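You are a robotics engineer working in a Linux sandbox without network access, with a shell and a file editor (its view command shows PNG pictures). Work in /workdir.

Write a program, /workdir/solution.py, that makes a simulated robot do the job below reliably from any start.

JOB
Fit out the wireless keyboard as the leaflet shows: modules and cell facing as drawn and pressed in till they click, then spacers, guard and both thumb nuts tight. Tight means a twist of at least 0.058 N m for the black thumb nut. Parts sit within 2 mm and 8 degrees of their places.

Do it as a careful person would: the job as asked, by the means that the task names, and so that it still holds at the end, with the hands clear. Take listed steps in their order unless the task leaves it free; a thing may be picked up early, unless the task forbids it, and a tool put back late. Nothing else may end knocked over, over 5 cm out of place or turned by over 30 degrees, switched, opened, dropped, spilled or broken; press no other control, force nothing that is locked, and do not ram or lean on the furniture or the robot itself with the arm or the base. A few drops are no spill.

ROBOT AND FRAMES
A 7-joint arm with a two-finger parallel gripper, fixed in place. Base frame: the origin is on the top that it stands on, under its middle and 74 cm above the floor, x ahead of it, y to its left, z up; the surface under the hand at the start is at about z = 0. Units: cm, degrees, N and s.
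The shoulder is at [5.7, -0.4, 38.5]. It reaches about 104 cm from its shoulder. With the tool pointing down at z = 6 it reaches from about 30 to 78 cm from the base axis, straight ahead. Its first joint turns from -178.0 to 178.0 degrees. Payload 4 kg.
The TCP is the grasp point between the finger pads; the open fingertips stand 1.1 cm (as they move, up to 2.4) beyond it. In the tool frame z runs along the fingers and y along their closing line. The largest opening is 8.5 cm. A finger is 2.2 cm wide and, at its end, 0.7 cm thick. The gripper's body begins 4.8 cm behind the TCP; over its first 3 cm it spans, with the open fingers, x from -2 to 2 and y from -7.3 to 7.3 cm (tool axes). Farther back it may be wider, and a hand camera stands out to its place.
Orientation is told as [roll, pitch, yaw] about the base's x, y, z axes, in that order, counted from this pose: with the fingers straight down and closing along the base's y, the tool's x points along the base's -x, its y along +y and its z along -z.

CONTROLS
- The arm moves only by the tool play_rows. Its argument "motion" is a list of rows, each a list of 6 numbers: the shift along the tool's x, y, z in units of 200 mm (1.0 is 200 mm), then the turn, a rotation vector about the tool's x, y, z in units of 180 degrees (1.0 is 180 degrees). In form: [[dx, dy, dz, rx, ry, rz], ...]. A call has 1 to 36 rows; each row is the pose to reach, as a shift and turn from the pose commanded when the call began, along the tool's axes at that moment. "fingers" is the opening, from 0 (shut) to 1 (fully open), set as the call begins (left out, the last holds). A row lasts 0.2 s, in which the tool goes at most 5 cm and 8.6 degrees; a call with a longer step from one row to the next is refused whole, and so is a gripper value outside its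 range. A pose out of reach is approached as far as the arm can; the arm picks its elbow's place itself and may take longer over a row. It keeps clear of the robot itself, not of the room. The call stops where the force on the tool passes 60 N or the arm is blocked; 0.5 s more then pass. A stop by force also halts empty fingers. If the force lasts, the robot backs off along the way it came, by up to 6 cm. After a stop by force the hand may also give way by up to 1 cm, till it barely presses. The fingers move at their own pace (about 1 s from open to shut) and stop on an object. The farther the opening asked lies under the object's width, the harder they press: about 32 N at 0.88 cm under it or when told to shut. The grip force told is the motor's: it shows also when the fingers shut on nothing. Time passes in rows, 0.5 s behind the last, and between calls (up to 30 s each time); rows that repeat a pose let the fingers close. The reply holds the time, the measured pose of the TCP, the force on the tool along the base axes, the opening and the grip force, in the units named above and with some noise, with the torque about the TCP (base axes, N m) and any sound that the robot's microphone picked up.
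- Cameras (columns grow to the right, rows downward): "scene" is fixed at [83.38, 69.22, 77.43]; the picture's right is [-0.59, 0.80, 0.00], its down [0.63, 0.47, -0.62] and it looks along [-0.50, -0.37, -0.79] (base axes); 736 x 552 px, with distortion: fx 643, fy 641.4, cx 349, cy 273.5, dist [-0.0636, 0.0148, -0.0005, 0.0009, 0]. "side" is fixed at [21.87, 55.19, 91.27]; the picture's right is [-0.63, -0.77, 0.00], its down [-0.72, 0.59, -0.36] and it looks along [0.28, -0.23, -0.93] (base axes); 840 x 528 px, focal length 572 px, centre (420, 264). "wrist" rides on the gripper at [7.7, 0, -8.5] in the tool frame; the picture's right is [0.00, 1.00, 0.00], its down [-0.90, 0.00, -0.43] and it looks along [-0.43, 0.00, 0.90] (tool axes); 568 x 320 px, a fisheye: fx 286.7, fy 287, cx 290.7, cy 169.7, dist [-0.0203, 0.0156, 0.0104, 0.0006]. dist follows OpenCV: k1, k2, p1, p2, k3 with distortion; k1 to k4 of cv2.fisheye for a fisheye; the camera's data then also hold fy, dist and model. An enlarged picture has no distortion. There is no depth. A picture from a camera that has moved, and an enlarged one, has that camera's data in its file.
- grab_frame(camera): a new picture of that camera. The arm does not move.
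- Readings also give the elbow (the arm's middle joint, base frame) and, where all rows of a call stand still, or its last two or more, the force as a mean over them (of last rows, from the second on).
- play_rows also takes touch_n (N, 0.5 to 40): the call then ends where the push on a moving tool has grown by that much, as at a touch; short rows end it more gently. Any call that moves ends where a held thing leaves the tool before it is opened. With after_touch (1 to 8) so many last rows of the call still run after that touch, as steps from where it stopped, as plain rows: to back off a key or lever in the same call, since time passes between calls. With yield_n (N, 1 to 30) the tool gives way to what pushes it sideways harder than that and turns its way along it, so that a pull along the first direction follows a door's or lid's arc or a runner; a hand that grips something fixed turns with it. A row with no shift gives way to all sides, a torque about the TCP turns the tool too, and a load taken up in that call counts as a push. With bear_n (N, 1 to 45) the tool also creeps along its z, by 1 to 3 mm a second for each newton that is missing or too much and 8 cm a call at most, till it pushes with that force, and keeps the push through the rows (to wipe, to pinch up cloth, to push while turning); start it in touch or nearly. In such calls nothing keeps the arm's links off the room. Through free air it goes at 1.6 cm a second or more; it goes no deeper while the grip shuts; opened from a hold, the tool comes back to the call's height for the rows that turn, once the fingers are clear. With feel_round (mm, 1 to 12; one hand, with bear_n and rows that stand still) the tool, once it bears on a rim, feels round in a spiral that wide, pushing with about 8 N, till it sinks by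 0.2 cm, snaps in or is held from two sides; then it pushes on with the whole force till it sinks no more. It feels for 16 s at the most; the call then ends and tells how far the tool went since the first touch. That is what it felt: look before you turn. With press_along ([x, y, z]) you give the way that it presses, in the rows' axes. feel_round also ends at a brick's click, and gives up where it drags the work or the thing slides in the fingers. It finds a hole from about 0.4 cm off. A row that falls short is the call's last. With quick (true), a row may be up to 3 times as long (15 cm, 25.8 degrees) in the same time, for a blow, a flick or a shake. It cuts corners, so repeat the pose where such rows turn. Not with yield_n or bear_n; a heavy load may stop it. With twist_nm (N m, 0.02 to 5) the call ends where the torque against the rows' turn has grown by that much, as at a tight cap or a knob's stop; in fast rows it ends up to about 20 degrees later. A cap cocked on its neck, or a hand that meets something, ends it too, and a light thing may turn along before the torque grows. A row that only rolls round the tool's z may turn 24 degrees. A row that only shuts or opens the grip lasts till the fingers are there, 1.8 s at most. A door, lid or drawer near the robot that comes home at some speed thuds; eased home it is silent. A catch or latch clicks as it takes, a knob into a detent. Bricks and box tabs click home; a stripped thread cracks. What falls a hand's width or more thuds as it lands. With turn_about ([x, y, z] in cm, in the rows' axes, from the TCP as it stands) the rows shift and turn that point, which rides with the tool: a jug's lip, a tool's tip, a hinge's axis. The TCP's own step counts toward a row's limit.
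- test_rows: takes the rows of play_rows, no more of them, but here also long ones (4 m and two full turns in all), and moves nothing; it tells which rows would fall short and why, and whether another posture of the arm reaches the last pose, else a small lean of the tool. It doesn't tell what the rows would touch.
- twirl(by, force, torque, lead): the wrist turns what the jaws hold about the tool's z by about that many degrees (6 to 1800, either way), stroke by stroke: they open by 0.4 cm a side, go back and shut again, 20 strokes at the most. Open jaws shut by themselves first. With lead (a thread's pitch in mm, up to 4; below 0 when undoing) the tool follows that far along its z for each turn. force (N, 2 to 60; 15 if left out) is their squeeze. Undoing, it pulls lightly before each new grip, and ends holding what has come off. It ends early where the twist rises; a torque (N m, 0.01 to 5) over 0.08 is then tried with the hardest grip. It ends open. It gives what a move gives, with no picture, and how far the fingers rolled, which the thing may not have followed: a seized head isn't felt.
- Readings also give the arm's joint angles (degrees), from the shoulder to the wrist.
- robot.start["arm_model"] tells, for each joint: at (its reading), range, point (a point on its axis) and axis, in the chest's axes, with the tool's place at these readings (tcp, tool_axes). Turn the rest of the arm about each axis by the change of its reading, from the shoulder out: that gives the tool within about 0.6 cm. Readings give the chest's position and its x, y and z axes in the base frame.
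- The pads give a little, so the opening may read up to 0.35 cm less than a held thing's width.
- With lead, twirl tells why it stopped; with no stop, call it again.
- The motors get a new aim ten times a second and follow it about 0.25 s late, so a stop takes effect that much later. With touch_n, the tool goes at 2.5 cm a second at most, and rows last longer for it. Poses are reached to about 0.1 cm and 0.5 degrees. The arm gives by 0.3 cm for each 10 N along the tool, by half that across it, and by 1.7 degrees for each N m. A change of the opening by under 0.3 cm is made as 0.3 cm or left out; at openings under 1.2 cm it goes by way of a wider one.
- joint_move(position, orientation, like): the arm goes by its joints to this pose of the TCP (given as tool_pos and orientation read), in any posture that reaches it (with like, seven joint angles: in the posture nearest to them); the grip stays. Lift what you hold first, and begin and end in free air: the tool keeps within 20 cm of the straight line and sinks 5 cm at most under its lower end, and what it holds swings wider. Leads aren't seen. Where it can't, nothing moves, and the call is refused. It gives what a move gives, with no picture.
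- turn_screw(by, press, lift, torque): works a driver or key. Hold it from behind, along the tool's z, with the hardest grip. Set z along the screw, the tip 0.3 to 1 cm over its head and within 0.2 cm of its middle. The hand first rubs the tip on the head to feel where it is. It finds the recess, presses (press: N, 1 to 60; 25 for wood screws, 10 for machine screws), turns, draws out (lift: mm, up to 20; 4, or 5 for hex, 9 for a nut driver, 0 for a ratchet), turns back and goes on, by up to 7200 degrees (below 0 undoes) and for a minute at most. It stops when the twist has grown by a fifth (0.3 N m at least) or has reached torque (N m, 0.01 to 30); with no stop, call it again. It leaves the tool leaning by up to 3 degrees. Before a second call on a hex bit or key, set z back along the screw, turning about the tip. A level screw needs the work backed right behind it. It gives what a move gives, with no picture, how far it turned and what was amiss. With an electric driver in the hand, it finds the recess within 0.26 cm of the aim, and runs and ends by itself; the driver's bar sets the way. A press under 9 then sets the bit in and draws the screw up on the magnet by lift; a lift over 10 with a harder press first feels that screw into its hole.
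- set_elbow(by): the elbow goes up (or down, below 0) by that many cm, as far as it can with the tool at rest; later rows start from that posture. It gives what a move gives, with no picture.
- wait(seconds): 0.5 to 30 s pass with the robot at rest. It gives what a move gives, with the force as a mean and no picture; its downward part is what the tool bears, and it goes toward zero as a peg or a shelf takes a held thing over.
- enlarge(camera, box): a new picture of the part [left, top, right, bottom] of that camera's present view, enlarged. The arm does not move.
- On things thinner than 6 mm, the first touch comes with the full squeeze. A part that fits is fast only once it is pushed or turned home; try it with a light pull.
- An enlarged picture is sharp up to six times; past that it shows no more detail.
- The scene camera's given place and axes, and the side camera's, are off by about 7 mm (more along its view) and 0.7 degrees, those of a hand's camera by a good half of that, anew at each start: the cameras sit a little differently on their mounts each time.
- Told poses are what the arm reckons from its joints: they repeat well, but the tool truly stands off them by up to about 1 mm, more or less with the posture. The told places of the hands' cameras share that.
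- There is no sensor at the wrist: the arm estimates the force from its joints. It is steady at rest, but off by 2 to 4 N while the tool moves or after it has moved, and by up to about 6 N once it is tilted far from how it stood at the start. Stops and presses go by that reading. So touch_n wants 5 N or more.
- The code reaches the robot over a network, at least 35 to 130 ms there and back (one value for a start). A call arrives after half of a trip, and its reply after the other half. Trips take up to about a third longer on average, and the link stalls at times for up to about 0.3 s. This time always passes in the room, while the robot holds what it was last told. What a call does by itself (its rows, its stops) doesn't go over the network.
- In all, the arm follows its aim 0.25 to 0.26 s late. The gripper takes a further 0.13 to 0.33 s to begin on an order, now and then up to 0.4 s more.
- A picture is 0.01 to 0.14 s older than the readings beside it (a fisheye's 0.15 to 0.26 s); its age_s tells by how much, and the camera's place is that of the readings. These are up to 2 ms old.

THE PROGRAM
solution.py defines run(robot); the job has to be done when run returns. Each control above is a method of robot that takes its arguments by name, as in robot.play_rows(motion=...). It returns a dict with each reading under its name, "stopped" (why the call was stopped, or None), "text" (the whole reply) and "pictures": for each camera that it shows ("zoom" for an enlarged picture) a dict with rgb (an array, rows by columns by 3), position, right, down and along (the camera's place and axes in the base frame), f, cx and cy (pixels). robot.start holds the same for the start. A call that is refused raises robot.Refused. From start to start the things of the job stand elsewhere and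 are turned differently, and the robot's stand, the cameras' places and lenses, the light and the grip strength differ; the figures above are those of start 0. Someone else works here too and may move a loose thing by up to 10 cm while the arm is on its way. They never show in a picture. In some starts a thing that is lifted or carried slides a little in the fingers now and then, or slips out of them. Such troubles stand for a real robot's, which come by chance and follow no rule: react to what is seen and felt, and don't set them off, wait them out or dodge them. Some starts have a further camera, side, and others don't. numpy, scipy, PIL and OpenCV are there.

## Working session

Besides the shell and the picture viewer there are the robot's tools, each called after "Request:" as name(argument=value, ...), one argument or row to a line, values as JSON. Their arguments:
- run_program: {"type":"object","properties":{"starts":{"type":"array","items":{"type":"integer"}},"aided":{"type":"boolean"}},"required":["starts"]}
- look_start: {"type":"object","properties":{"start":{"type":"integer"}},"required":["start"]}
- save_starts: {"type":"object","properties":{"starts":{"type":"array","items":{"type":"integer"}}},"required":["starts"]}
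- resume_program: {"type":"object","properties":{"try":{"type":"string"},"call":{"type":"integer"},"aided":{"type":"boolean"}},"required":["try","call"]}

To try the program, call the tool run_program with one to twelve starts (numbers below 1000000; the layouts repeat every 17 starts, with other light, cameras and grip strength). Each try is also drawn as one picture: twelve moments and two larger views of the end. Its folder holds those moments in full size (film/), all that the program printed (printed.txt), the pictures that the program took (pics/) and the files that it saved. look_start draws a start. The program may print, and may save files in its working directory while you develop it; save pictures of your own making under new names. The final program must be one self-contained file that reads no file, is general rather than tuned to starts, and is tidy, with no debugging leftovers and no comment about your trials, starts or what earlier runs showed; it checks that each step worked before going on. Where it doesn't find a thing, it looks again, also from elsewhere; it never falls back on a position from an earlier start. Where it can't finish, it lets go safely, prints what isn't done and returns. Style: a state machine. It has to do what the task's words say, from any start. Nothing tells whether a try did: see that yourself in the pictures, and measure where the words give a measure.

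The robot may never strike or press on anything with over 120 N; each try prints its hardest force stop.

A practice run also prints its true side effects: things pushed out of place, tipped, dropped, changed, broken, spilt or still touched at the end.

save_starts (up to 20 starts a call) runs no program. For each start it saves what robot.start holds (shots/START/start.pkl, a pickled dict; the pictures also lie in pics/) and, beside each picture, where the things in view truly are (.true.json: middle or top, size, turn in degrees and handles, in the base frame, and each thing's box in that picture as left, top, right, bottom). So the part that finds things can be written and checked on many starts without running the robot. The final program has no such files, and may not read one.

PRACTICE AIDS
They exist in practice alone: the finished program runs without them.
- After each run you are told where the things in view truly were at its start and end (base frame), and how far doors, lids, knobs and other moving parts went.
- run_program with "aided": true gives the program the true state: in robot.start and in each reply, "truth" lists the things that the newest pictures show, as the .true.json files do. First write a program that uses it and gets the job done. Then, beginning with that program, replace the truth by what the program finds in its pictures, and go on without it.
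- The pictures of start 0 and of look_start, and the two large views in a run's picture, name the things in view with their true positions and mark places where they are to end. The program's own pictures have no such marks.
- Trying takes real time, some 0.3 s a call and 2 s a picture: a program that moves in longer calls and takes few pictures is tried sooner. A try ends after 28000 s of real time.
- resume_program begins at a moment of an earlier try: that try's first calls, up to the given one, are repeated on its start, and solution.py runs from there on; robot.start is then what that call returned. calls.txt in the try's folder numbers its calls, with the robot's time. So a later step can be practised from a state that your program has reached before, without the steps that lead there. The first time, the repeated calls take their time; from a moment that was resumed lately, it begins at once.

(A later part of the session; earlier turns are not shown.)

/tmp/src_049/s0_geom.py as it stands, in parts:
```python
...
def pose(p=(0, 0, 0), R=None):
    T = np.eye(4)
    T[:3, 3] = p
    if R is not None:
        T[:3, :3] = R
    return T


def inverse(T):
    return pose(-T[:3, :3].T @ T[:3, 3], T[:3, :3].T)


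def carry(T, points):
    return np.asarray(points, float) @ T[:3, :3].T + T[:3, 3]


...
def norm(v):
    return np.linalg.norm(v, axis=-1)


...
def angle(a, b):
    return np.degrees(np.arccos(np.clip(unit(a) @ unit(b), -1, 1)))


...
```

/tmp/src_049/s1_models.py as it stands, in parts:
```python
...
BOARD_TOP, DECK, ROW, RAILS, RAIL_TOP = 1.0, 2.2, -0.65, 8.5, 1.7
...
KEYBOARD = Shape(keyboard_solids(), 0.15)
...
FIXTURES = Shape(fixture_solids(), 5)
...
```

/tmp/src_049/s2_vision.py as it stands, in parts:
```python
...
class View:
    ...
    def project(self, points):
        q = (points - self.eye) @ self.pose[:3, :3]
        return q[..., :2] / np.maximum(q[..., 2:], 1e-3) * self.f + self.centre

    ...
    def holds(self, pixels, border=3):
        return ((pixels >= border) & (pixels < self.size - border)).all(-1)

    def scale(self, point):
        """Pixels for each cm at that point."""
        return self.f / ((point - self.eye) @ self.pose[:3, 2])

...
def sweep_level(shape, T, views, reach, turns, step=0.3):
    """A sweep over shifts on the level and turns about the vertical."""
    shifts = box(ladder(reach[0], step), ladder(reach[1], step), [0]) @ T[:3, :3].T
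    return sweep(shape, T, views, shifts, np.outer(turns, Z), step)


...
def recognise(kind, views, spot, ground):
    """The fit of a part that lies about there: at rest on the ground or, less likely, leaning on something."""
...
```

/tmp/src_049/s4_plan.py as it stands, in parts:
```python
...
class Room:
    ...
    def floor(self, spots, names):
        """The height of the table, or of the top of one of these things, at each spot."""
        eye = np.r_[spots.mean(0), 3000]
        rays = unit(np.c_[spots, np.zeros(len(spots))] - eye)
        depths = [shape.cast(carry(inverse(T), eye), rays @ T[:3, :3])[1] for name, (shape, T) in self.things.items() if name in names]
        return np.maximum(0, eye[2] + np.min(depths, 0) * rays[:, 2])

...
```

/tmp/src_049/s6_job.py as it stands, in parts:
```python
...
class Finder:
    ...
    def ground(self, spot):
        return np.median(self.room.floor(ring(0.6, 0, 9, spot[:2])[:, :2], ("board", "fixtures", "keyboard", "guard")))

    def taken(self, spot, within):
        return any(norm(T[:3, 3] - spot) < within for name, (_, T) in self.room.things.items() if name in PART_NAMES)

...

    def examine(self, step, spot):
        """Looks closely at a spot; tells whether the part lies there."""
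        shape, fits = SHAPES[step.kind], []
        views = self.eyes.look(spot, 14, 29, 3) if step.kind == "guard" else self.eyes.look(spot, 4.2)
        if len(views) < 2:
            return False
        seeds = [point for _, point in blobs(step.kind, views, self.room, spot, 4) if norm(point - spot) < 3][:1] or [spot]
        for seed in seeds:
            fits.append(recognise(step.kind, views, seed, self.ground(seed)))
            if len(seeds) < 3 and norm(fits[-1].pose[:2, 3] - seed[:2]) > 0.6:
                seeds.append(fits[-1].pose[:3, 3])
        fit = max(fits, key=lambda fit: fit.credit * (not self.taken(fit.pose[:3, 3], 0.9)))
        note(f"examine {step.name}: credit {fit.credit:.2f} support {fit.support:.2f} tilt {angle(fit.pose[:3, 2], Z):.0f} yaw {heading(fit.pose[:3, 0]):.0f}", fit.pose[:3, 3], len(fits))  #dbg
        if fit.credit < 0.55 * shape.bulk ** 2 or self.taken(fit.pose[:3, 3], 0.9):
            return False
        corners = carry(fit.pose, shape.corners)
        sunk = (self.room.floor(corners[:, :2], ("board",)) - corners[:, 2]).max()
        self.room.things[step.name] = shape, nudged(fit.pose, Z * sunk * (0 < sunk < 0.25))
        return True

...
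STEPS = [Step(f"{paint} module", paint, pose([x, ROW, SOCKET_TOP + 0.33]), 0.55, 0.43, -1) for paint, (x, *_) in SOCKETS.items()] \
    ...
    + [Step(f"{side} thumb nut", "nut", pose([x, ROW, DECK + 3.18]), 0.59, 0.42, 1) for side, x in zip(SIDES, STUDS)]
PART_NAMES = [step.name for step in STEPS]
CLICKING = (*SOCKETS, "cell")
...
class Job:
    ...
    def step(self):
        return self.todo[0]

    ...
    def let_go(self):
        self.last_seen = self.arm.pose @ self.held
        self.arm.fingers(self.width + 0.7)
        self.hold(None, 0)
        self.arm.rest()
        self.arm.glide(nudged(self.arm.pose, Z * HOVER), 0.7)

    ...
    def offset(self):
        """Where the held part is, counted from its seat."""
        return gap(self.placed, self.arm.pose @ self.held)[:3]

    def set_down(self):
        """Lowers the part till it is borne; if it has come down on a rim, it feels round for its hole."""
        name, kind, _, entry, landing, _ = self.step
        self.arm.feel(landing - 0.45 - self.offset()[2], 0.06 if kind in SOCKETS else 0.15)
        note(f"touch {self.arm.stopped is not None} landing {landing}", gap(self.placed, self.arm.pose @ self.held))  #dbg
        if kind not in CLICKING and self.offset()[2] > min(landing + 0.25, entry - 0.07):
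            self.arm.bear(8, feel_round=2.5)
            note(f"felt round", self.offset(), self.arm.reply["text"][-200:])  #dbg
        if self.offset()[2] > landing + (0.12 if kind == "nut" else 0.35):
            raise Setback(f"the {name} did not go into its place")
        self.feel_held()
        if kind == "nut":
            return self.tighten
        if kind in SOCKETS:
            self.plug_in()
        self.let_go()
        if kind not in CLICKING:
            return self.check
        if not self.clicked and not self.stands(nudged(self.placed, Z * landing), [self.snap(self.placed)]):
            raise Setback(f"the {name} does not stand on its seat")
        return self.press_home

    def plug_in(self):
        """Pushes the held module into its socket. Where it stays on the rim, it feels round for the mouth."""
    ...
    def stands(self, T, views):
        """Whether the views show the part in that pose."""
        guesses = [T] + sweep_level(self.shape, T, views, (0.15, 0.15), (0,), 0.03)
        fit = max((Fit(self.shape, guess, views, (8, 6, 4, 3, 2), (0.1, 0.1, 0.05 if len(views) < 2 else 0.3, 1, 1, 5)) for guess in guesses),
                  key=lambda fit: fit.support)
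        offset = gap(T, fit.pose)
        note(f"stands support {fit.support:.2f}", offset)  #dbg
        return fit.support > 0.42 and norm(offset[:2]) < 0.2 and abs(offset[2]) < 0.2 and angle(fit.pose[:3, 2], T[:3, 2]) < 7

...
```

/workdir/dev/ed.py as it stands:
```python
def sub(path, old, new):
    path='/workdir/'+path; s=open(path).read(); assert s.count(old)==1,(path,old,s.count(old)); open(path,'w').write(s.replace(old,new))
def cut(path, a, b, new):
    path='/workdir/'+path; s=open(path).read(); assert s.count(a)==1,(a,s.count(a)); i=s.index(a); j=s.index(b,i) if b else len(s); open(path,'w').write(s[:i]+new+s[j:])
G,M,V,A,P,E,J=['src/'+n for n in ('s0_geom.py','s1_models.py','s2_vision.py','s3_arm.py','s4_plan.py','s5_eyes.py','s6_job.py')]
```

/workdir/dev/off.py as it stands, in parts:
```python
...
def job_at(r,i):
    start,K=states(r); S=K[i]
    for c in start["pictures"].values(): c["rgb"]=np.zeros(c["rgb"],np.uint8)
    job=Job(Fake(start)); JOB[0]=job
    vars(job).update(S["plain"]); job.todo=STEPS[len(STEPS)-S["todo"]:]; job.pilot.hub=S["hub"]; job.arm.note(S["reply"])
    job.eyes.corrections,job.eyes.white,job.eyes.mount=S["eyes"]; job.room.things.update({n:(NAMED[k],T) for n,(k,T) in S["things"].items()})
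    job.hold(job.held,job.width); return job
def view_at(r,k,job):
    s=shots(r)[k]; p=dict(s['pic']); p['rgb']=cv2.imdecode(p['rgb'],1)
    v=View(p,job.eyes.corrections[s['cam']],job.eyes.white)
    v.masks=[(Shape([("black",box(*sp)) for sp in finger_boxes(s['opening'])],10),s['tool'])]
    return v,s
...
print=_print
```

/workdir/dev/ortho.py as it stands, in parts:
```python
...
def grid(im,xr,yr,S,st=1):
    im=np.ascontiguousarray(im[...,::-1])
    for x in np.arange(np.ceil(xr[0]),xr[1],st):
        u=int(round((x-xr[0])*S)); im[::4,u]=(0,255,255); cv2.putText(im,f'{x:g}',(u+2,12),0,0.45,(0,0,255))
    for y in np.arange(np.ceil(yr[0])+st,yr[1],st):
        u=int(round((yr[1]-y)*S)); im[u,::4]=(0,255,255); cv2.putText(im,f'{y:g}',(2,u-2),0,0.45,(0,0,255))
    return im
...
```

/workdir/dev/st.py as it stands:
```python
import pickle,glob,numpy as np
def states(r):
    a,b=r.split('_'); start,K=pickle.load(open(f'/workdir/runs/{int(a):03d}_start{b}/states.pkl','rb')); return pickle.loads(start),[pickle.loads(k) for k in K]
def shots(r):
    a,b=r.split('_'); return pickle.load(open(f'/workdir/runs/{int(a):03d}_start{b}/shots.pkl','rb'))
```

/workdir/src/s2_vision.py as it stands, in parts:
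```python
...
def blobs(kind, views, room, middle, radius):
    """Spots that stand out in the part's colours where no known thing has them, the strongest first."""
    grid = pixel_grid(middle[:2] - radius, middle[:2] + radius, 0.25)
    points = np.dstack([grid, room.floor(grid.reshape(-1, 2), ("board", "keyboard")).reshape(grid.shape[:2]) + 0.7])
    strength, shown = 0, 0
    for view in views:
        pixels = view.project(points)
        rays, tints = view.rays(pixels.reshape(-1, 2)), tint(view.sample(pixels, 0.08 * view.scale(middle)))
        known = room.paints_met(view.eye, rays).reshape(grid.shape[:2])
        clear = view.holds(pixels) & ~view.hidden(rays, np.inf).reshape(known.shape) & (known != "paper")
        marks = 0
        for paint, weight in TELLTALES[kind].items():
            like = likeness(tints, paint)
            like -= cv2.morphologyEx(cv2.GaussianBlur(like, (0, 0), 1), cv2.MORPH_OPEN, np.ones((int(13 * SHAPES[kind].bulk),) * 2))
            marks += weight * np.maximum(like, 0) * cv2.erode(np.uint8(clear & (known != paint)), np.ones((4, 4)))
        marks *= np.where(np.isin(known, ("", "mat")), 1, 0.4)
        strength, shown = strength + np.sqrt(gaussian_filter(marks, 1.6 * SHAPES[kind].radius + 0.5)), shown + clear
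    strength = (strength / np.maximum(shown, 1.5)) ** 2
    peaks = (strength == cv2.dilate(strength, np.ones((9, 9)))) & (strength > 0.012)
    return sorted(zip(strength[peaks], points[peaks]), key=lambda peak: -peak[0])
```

```bash
cd /workdir; cat > dev/t40.py <<'E'
"""credits of wrong kinds, and of false spots on fixtures"""
exec(open('/workdir/dev/off.py').read())
import re,time
half=int(sys.argv[1]); dice=np.random.default_rng(half); t0=time.time()
runs=sorted(glob.glob('/workdir/runs/049_*'))[half::2]; cases=[]
for run in runs:
    r='49_'+run.split('start')[1]; job=job_at(r,3); txt=open(run+'/log.txt').read()
    for m in re.finditer(r'\(pic (\d+)\) \(pic (\d+)\)\n   examine (.*?): credit (\S+) support (\S+).*?\[(.*?)\]',txt):
        if float(m[4])>0.5 and 'guard' not in m[3]: cases.append((r,job,m))
for k in dice.permutation(len(cases)):
    r,job,m=cases[k]; true=next(s.kind for s in STEPS if s.name==m[3]); spot=np.array(m[6].split(),float)
    views=[view_at(r,int(m[i]),job)[0] for i in (1,2)]
    for kind in ('blue','red','purple','cell','spacer','nut'):
        if kind!=true and dice.uniform()<0.6:
            f=recognise(kind,views,spot,job.finder.ground(spot)); print(f'{f.credit*f.support:.2f} {true} as {kind} credit {f.credit:.2f} support {f.support:.2f} {r} {m[1]}',flush=True)
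    L=carry(inverse(job.kit),spot)
    for shape in (FIXTURES,KEYBOARD):
        for paint,pts in zip(shape.paints,shape.solids):
            c=pts.mean(0); c[2]=pts[:,2].max()-0.3
            if norm(c[:2]-L[:2])<3.5 and norm(c[:2]-L[:2])>1.5 and paint in('gold','black'):
                for kind in dict(gold=['spacer'],black=['nut','purple'])[paint]:
                    p=carry(job.kit,c); f=recognise(kind,views,p,job.finder.ground(p))
                    if norm(f.pose[:3,3]-spot)>1: print(f'{f.credit*f.support:.2f} fixture {paint} as {kind} credit {f.credit:.2f} support {f.support:.2f} {r} {m[1]}',flush=True)
    if time.time()-t0>500: break
E
(python dev/t40.py 0 > /tmp/a.txt &  python dev/t40.py 1 > /tmp/b.txt; wait); cat /tmp/a.txt /tmp/b.txt | wc -l; grep -c fixture /tmp/a.txt; sort -rn /tmp/a.txt /tmp/b.txt | head -30
```

```text
451
31
2.07 fixture black as purple credit 3.58 support 0.58 49_119 88
1.56 fixture black as purple credit 2.17 support 0.72 49_123 95
0.53 fixture black as purple credit 1.05 support 0.50 49_118 25
0.33 fixture black as nut credit 0.69 support 0.48 49_118 25
0.19 purple as nut credit 0.50 support 0.39 49_117 35
0.19 fixture black as nut credit 0.49 support 0.38 49_123 54
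0.19 fixture black as nut credit 0.48 support 0.40 49_119 88
0.18 blue as red credit 0.33 support 0.54 49_124 25
0.16 blue as red credit 0.31 support 0.53 49_119 25
0.13 purple as nut credit 0.39 support 0.33 49_120 29
0.13 fixture black as nut credit 0.41 support 0.32 49_125 27
0.12 purple as blue credit 0.43 support 0.28 49_122 31
0.12 fixture black as nut credit 0.30 support 0.42 49_123 95
0.12 blue as red credit 0.25 support 0.49 49_115 36
0.12 blue as red credit 0.20 support 0.57 49_120 25
0.11 purple as nut credit 0.33 support 0.33 49_116 55
0.11 blue as red credit 0.22 support 0.51 49_122 25
0.10 purple as spacer credit 0.17 support 0.55 49_116 55
0.09 red as nut credit 0.24 support 0.36 49_114 51
0.09 purple as nut credit 0.27 support 0.32 49_116 29
0.09 fixture black as purple credit 0.25 support 0.38 49_123 54
0.08 red as purple credit 0.22 support 0.37 49_115 27
0.08 purple as red credit 0.23 support 0.36 49_122 31
0.08 purple as nut credit 0.32 support 0.26 49_119 59
0.08 purple as blue credit 0.29 support 0.27 49_116 55
0.08 fixture black as nut credit 0.19 support 0.44 49_122 31
0.07 red as nut credit 0.22 support 0.33 49_116 43
0.07 red as blue credit 0.26 support 0.26 49_117 33
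0.07 red as blue credit 0.25 support 0.30 49_116 43
0.07 red as blue credit 0.24 support 0.28 49_115 27
```

```bash
cd /workdir; cat > dev/t41.py <<'E'
"""false recognitions on the empty sockets, holder and foam"""
exec(open('/workdir/dev/off.py').read())
import re,time
half=int(sys.argv[1]); dice=np.random.default_rng(half); t0=time.time()
for run in sorted(glob.glob('/workdir/runs/049_*'))[half::2]:
    r='49_'+run.split('start')[1]; job=job_at(r,3); txt=open(run+'/log.txt').read()
    V=[view_at(r,k,job)[0] for k in range(2,10)]; V=[v for v in V if v.scale(job.kit[:3,3])>25]
    for x,kinds in ((6.0,['purple','nut']),(2.3,['red','nut','purple']),(-1.6,['blue','nut']),(-5.8,['cell','nut']),(9.4,['spacer'])):
        p=carry(job.kit,[x,ROW,3.2]); W=[v for v in V if v.holds(v.project(p),60)]
        if len(W)<2: continue
        a=W[dice.integers(len(W))]; b=max(W,key=lambda v:-abs(angle(v.eye-p,a.eye-p)-45))
        for kind in kinds:
            f=recognise(kind,[a,b],p,job.finder.ground(p)); c=f.pose[:3,3]
            print(f'{f.credit*f.support:.2f} at {x} as {kind} credit {f.credit:.2f} support {f.support:.2f} above ground {c[2]-job.finder.ground(c):.2f} tilt {angle(f.pose[:3,2],Z):.0f} {r}',flush=True)
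E
(python dev/t41.py 0 > /tmp/a.txt &  python dev/t41.py 1 > /tmp/b.txt; wait); cat /tmp/a.txt /tmp/b.txt | wc -l; sort -rn /tmp/a.txt /tmp/b.txt | head -36
```

```text
113
0.12 at 6.0 as purple credit 0.25 support 0.47 above ground -0.57 tilt 37 49_118
0.11 at 6.0 as purple credit 0.21 support 0.49 above ground -0.76 tilt 16 49_124
0.11 at 6.0 as nut credit 0.20 support 0.55 above ground -0.77 tilt 132 49_117
0.10 at 6.0 as nut credit 0.18 support 0.57 above ground -0.74 tilt 133 49_118
0.10 at 6.0 as nut credit 0.18 support 0.55 above ground -0.69 tilt 132 49_123
0.09 at 6.0 as purple credit 0.20 support 0.44 above ground -0.92 tilt 17 49_115
0.09 at 6.0 as nut credit 0.16 support 0.58 above ground -0.75 tilt 130 49_120
0.07 at 6.0 as purple credit 0.15 support 0.48 above ground -0.80 tilt 16 49_121
0.06 at 6.0 as nut credit 0.12 support 0.53 above ground -0.75 tilt 129 49_119
0.06 at 6.0 as nut credit 0.12 support 0.50 above ground -0.73 tilt 138 49_116
0.06 at 6.0 as nut credit 0.11 support 0.55 above ground -0.70 tilt 133 49_115
0.06 at 2.3 as red credit 0.17 support 0.38 above ground -1.15 tilt 27 49_124
0.05 at 6.0 as purple credit 0.14 support 0.39 above ground -0.84 tilt 32 49_114
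0.05 at 6.0 as purple credit 0.13 support 0.40 above ground -0.54 tilt 6 49_120
0.04 at 6.0 as purple credit 0.11 support 0.37 above ground -1.01 tilt 5 49_119
0.04 at 6.0 as purple credit 0.10 support 0.42 above ground -1.04 tilt 15 49_125
0.04 at 6.0 as nut credit 0.09 support 0.42 above ground -0.25 tilt 71 49_124
0.04 at 6.0 as nut credit 0.07 support 0.54 above ground -0.45 tilt 64 49_114
0.04 at 6.0 as nut credit 0.07 support 0.49 above ground -0.83 tilt 126 49_122
0.04 at 2.3 as red credit 0.12 support 0.31 above ground -1.12 tilt 30 49_123
0.04 at 2.3 as red credit 0.11 support 0.33 above ground -1.31 tilt 34 49_114
0.04 at -1.6 as blue credit 0.11 support 0.40 above ground -0.06 tilt 103 49_124
0.03 at 6.0 as purple credit 0.09 support 0.33 above ground -1.04 tilt 7 49_116
0.03 at 6.0 as nut credit 0.09 support 0.37 above ground -0.68 tilt 15 49_121
0.03 at 6.0 as nut credit 0.05 support 0.54 above ground -0.52 tilt 66 49_125
0.03 at 2.3 as red credit 0.09 support 0.28 above ground -1.39 tilt 41 49_119
0.03 at -1.6 as nut credit 0.07 support 0.39 above ground -0.35 tilt 105 49_116
0.02 at 9.4 as spacer credit 0.04 support 0.54 above ground 2.20 tilt 180 49_119
0.02 at 6.0 as purple credit 0.07 support 0.32 above ground -1.11 tilt 41 49_122
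0.02 at 6.0 as purple credit 0.04 support 0.38 above ground -0.93 tilt 6 49_123
0.02 at -1.6 as blue credit 0.08 support 0.31 above ground -0.11 tilt 107 49_116
0.01 at 6.0 as purple credit 0.03 support 0.46 above ground -0.48 tilt 30 49_117
0.01 at 2.3 as red credit 0.02 support 0.35 above ground -0.81 tilt 13 49_115
0.01 at 2.3 as nut credit 0.03 support 0.41 above ground -1.08 tilt 42 49_125
0.01 at 2.3 as nut credit 0.03 support 0.36 above ground -0.69 tilt 103 49_123
0.01 at 2.3 as nut credit 0.02 support 0.37 above ground 0.65 tilt 69 49_120
```

```bash
cd /workdir; cat > /tmp/e.py <<'E'
exec(open('/workdir/dev/ed.py').read())
sub(J,'''for name, (_, T) in self.room.things.items() if name in PART_NAMES)''','''for name, (_, T) in self.room.things.items() if name in SMALL_PARTS)''')
sub(J,'''PART_NAMES = [step.name for step in STEPS]''','''SMALL_PARTS = [step.name for step in STEPS if step.kind != "guard"]''')
sub(J,'''    def examine(self, step, spot):''','''    def belief(self, fit):
        """How well a fit is borne out; not at all if it lies in another part or under the ground."""
        spot = fit.pose[:3, 3]
        return fit.credit * fit.support * (not self.taken(spot, 0.9) and spot[2] > self.ground(spot) - 0.15)

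    def examine(self, step, spot):''')
sub(J,'''        fit = max(fits, key=lambda fit: fit.credit * (not self.taken(fit.pose[:3, 3], 0.9)))''','''        fit = max(fits, key=self.belief)''')
sub(J,'''        if fit.credit < 0.55 * shape.bulk ** 2 or self.taken(fit.pose[:3, 3], 0.9):''','''        if self.belief(fit) < 0.17 * shape.bulk ** 2:''')
sub(V,'''room.floor(grid.reshape(-1, 2), ("board", "keyboard"))''','''room.floor(grid.reshape(-1, 2), ("board", "keyboard", "guard"))''')
sub(J,'''        guesses = [T] + sweep_level(self.shape, T, views, (0.15, 0.15), (0,), 0.03)''',
'''        guesses = [T] + sweep_level(self.shape, T, views, (0.15, 0.15), range(0, 60, 10) if self.step.kind == "spacer" else (0,), 0.03)''')
sub(J,'''            self.plug_in()
        self.let_go()''','''            self.plug_in()
            landing = np.clip(self.offset()[2] + 0.05, 0.15, landing)
        self.let_go()''')
E
python /tmp/e.py; grep -n "PART_NAMES" src/*; grep -h -A3 "plug 22" runs/049_*/log.txt | grep -v snap | head -20; grep -h "examine guard" runs/04[2389]*/log.txt | awk '{print $4,$6}' | sort -n | tr '\n' ';'
```

```text
   plug 22 [0.06 0.01 0.2 ] [-1.1, 1.7, 18.8] (pic 46)
   stands support 0.90 [ 0.03  0.04 -0.16 -0.65  0.48  0.43]
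   == [8] call 166 press_home blue module t=327
   top 0.03
--
   plug 22 [ 0.03 -0.03  0.18] [-2.6, 1.4, 20.8] (pic 58)
   stands support 0.89 [ 0.06 -0.08 -0.08 -0.91 -0.32  0.1 ]
   == [19] call 238 press_home red module t=444
   top 0.17
--
   plug 22 [-0.02  0.01  0.04] [-1.7, -0.4, 20.6]
   == [27] call 280 press_home purple module t=512
   top 0.03
   bear 24 -0.15 [-4.6, 0.0, 22.0]
--
   plug 22 [0.02 0.01 0.16] [-1.6, -0.1, 21.4] (pic 43)
   stands support 0.92 [ 0.03 -0.04 -0.2  -0.58 -0.63  0.04]
!! set_down: the blue module does not stand on its seat
   == [11] call 160 recover blue module t=320
--
-1.16 0.53;-1.04 0.47;-1.03 0.47;-0.99 0.41;-0.97 0.49;-0.95 0.31;-0.92 0.22;-0.91 0.13;-0.91 0.37;-0.91 0.52;-0.90 0.25;-0.89 0.18;-0.84 0.52;-0.83 0.40;-0.78 0.36;-0.77 0.46;-0.75 0.14;-0.74 0.20;-0.73 0.39;-0.73 0.47;-0.71 0.33;-0.70 0.37;-0.70 0.37;-0.69 0.37;-0.68 0.36;-0.65 0.37;-0.64 0.36;-0.64 0.42;-0.57 0.45;-0.56 0.31;-0.55 0.51;-0.54 0.41;-0.52 0.53;-0.51 0.33;-0.50 0.20;-0.49 0.15;-0.48 0.42;-0.48 0.42;-0.44 0.43;-0.43 0.39;-0.39 0.14;-0.38 0.13;-0.38 0.39;-0.35 0.42;-0.35 0.51;-0.32 0.17;-0.23 0.15;-0.22 0.08;-0.20 0.45;-0.19 0.49;-0.18 0.39;-0.18 0.41;-0.16 0.61;-0.15 0.06;-0.12 0.16;-0.10 0.02;-0.10 0.03;-0.10 0.03;-0.10 0.15;-0.09 0.03;-0.08 0.03;-0.07 0.10;-0.06 0.02;-0.06 0.02;-0.05 0.01;-0.04 0.01;-0.03 0.01;-0.03 0.01;-0.02 0.01;-0.02 0.15;-0.00 0.00;-0.00 0.00;-0.00 0.00;-0.00 0.00;-0.00 0.00;-0.00 0.00;-0.00 0.00;-0.00 0.00;-0.00 0.00;-0.00 0.00;-0.00 0.00;-0.00 0.00;-0.00 0.00;-0.00 0.00;-0.00 0.00;-0.00 0.00;-0.00 0.00;-0.00 0.00;-0.00 0.00;-0.00 0.00;-0.00 0.00;-0.00 0.00;-0.00 0.00;-0.00 0.00;-0.00 0.00;-0.00 0.00;-0.00 0.00;-0.00 0.00;-0.00 0.00;-0.00 0.00;-0.00 0.00;-0.00 0.00;-0.00 0.00;-0.00 0.00;-0.00 0.00;-0.00 0.00;-0.00 0.00;-0.00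 0.00;-0.00 0.00;-0.00 0.00;-0.00 0.00;-0.00 0.00;-0.00 0.00;-0.00 0.00;-0.00 0.00;-0.00 0.00;-0.00 0.00;-0.00 0.00;-0.00 0.00;-0.00 0.00;-0.00 0.00;-0.00 0.00;-0.00 0.00;-0.00 0.00;-0.00 0.00;-0.00 0.00;-0.00 0.00;0.10 0.41;0.18 0.40;0.20 0.37;0.20 0.40;0.27 0.14;0.27 0.53;0.47 0.42;0.56 0.39;0.58 0.07;0.59 0.05;0.59 0.07;0.61 0.05;0.62 0.07;0.62 0.30;0.63 0.55;0.67 0.05;0.68 0.39;0.73 0.12;0.75 0.05;0.75 0.06;0.76 0.06;0.76 0.06;0.76 0.34;0.77 0.06;0.78 0.06;0.79 0.06;0.80 0.06;0.80 0.06;0.81 0.07;0.81 0.12;0.82 0.13;0.83 0.07;0.85 0.07;0.85 0.07;0.87 0.09;0.88 0.08;0.88 0.08;0.88 0.08;0.88 0.08;0.90 0.07;0.90 0.07;0.90 0.09;0.90 0.09;0.91 0.07;0.92 0.09;0.93 0.08;0.93 0.09;0.94 0.07;0.94 0.08;0.95 0.06;0.95 0.09;0.95 0.55;0.96 0.08;0.96 0.08;0.96 0.09;0.96 0.09;0.96 0.09;0.97 0.07;0.97 0.08;0.98 0.08;0.98 0.08;0.99 0.07;0.99 0.10;0.99 0.32;1.00 0.08;1.00 0.09;1.00 0.09;1.00 0.10;1.01 0.09;1.02 0.08;1.02 0.09;1.02 0.10;1.03 0.09;1.04 0.10;1.04 0.10;1.05 0.08;1.06 0.08;1.06 0.09;1.07 0.09;1.08 0.09;1.08 0.09;1.08 0.10;1.08 0.11;1.08 0.33;1.08 0.52;1.10 0.09;1.10 0.09;1.11 0.09;1.11 0.09;1.11 0.10;1.11 0.10;1.12 0.10;1.12 0.10;1.13 0.09;1.14 0.10;1.14 0.11;1.15 0.09;1.16 0.09;1.16 0.10;1.16 0.11;1.17 0.10;1.18 0.11;1.18 0.11;1.19 0.08;1.19 0.09;1.19 0.10;1.19 0.11;1.20 0.09;1.20 0.40;1.20 0.45;1.20 0.50;1.20 0.57;1.21 0.10;1.21 0.11;1.22 0.53;1.27 0.38;1.28 0.11;1.28 0.30;1.30 0.09;1.30 0.09;1.44 0.11;1.48 0.48;1.52 0.54;1.53 0.47;1.57 0.45;1.66 0.10;1.69 0.11;1.70 0.08;1.80 0.36;1.87 0.36;1.89 0.36;1.96 0.36;2.00 0.36;2.01 0.32;2.05 0.20;2.06 0.37;2.07 0.21;2.07 0.68;2.08 0.36;2.11 0.37;2.12 0.21;2.12 0.44;2.16 0.38;2.21 0.59;2.28 0.35;2.34 0.34;2.39 0.19;2.44 0.39;2.69 0.28;2.76 0.28;2.80 0.48;2.93 0.38;2.98 0.30;3.00 0.47;3.13 0.47;3.81 0.36;3.90 0.42;3.96 0.41;4.31 0.42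;5.33 0.40;5.45 0.41;14.03 0.63;14.38 0.63;17.61 0.60;20.56 0.72;24.68 0.77;25.43 0.83;28.12 0.85;29.19 0.81;30.12 0.87;30.34 0.87;30.62 0.84;30.99 0.88;32.50 0.90;32.78 0.92;32.88 0.93;33.70 0.90;34.96 0.93;35.32 0.94;35.91 0.94;
```

```bash
cd /workdir && ls && wc -l src/* && cat dev/mk.sh && cat dev/ed.py && grep -n "belief" -n src/*
```

```text
__pycache__
dev
pics
runs
shots
solution.py
src
src_old
start0
v
   187 src/s0_geom.py
   107 src/s1_models.py
   354 src/s2_vision.py
   202 src/s3_arm.py
   423 src/s4_plan.py
   153 src/s5_eyes.py
   486 src/s6_job.py
  1912 total
cd /workdir; if [ "$1" = final ]; then cat src/s*.py | grep -v '#dbg$' > solution.py; else cat src/s*.py dev/dbg.py $1 > solution.py; fi; python -m py_compile solution.py
def sub(path, old, new):
    path='/workdir/'+path; s=open(path).read(); assert s.count(old)==1,(path,old,s.count(old)); open(path,'w').write(s.replace(old,new))
def cut(path, a, b, new):
    path='/workdir/'+path; s=open(path).read(); assert s.count(a)==1,(a,s.count(a)); i=s.index(a); j=s.index(b,i) if b else len(s); open(path,'w').write(s[:i]+new+s[j:])
G,M,V,A,P,E,J=['src/'+n for n in ('s0_geom.py','s1_models.py','s2_vision.py','s3_arm.py','s4_plan.py','s5_eyes.py','s6_job.py')]
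src/s6_job.py:24:    def belief(self, fit):
src/s6_job.py:40:        fit = max(fits, key=self.belief)
src/s6_job.py:42:        if self.belief(fit) < 0.17 * shape.bulk ** 2:
```

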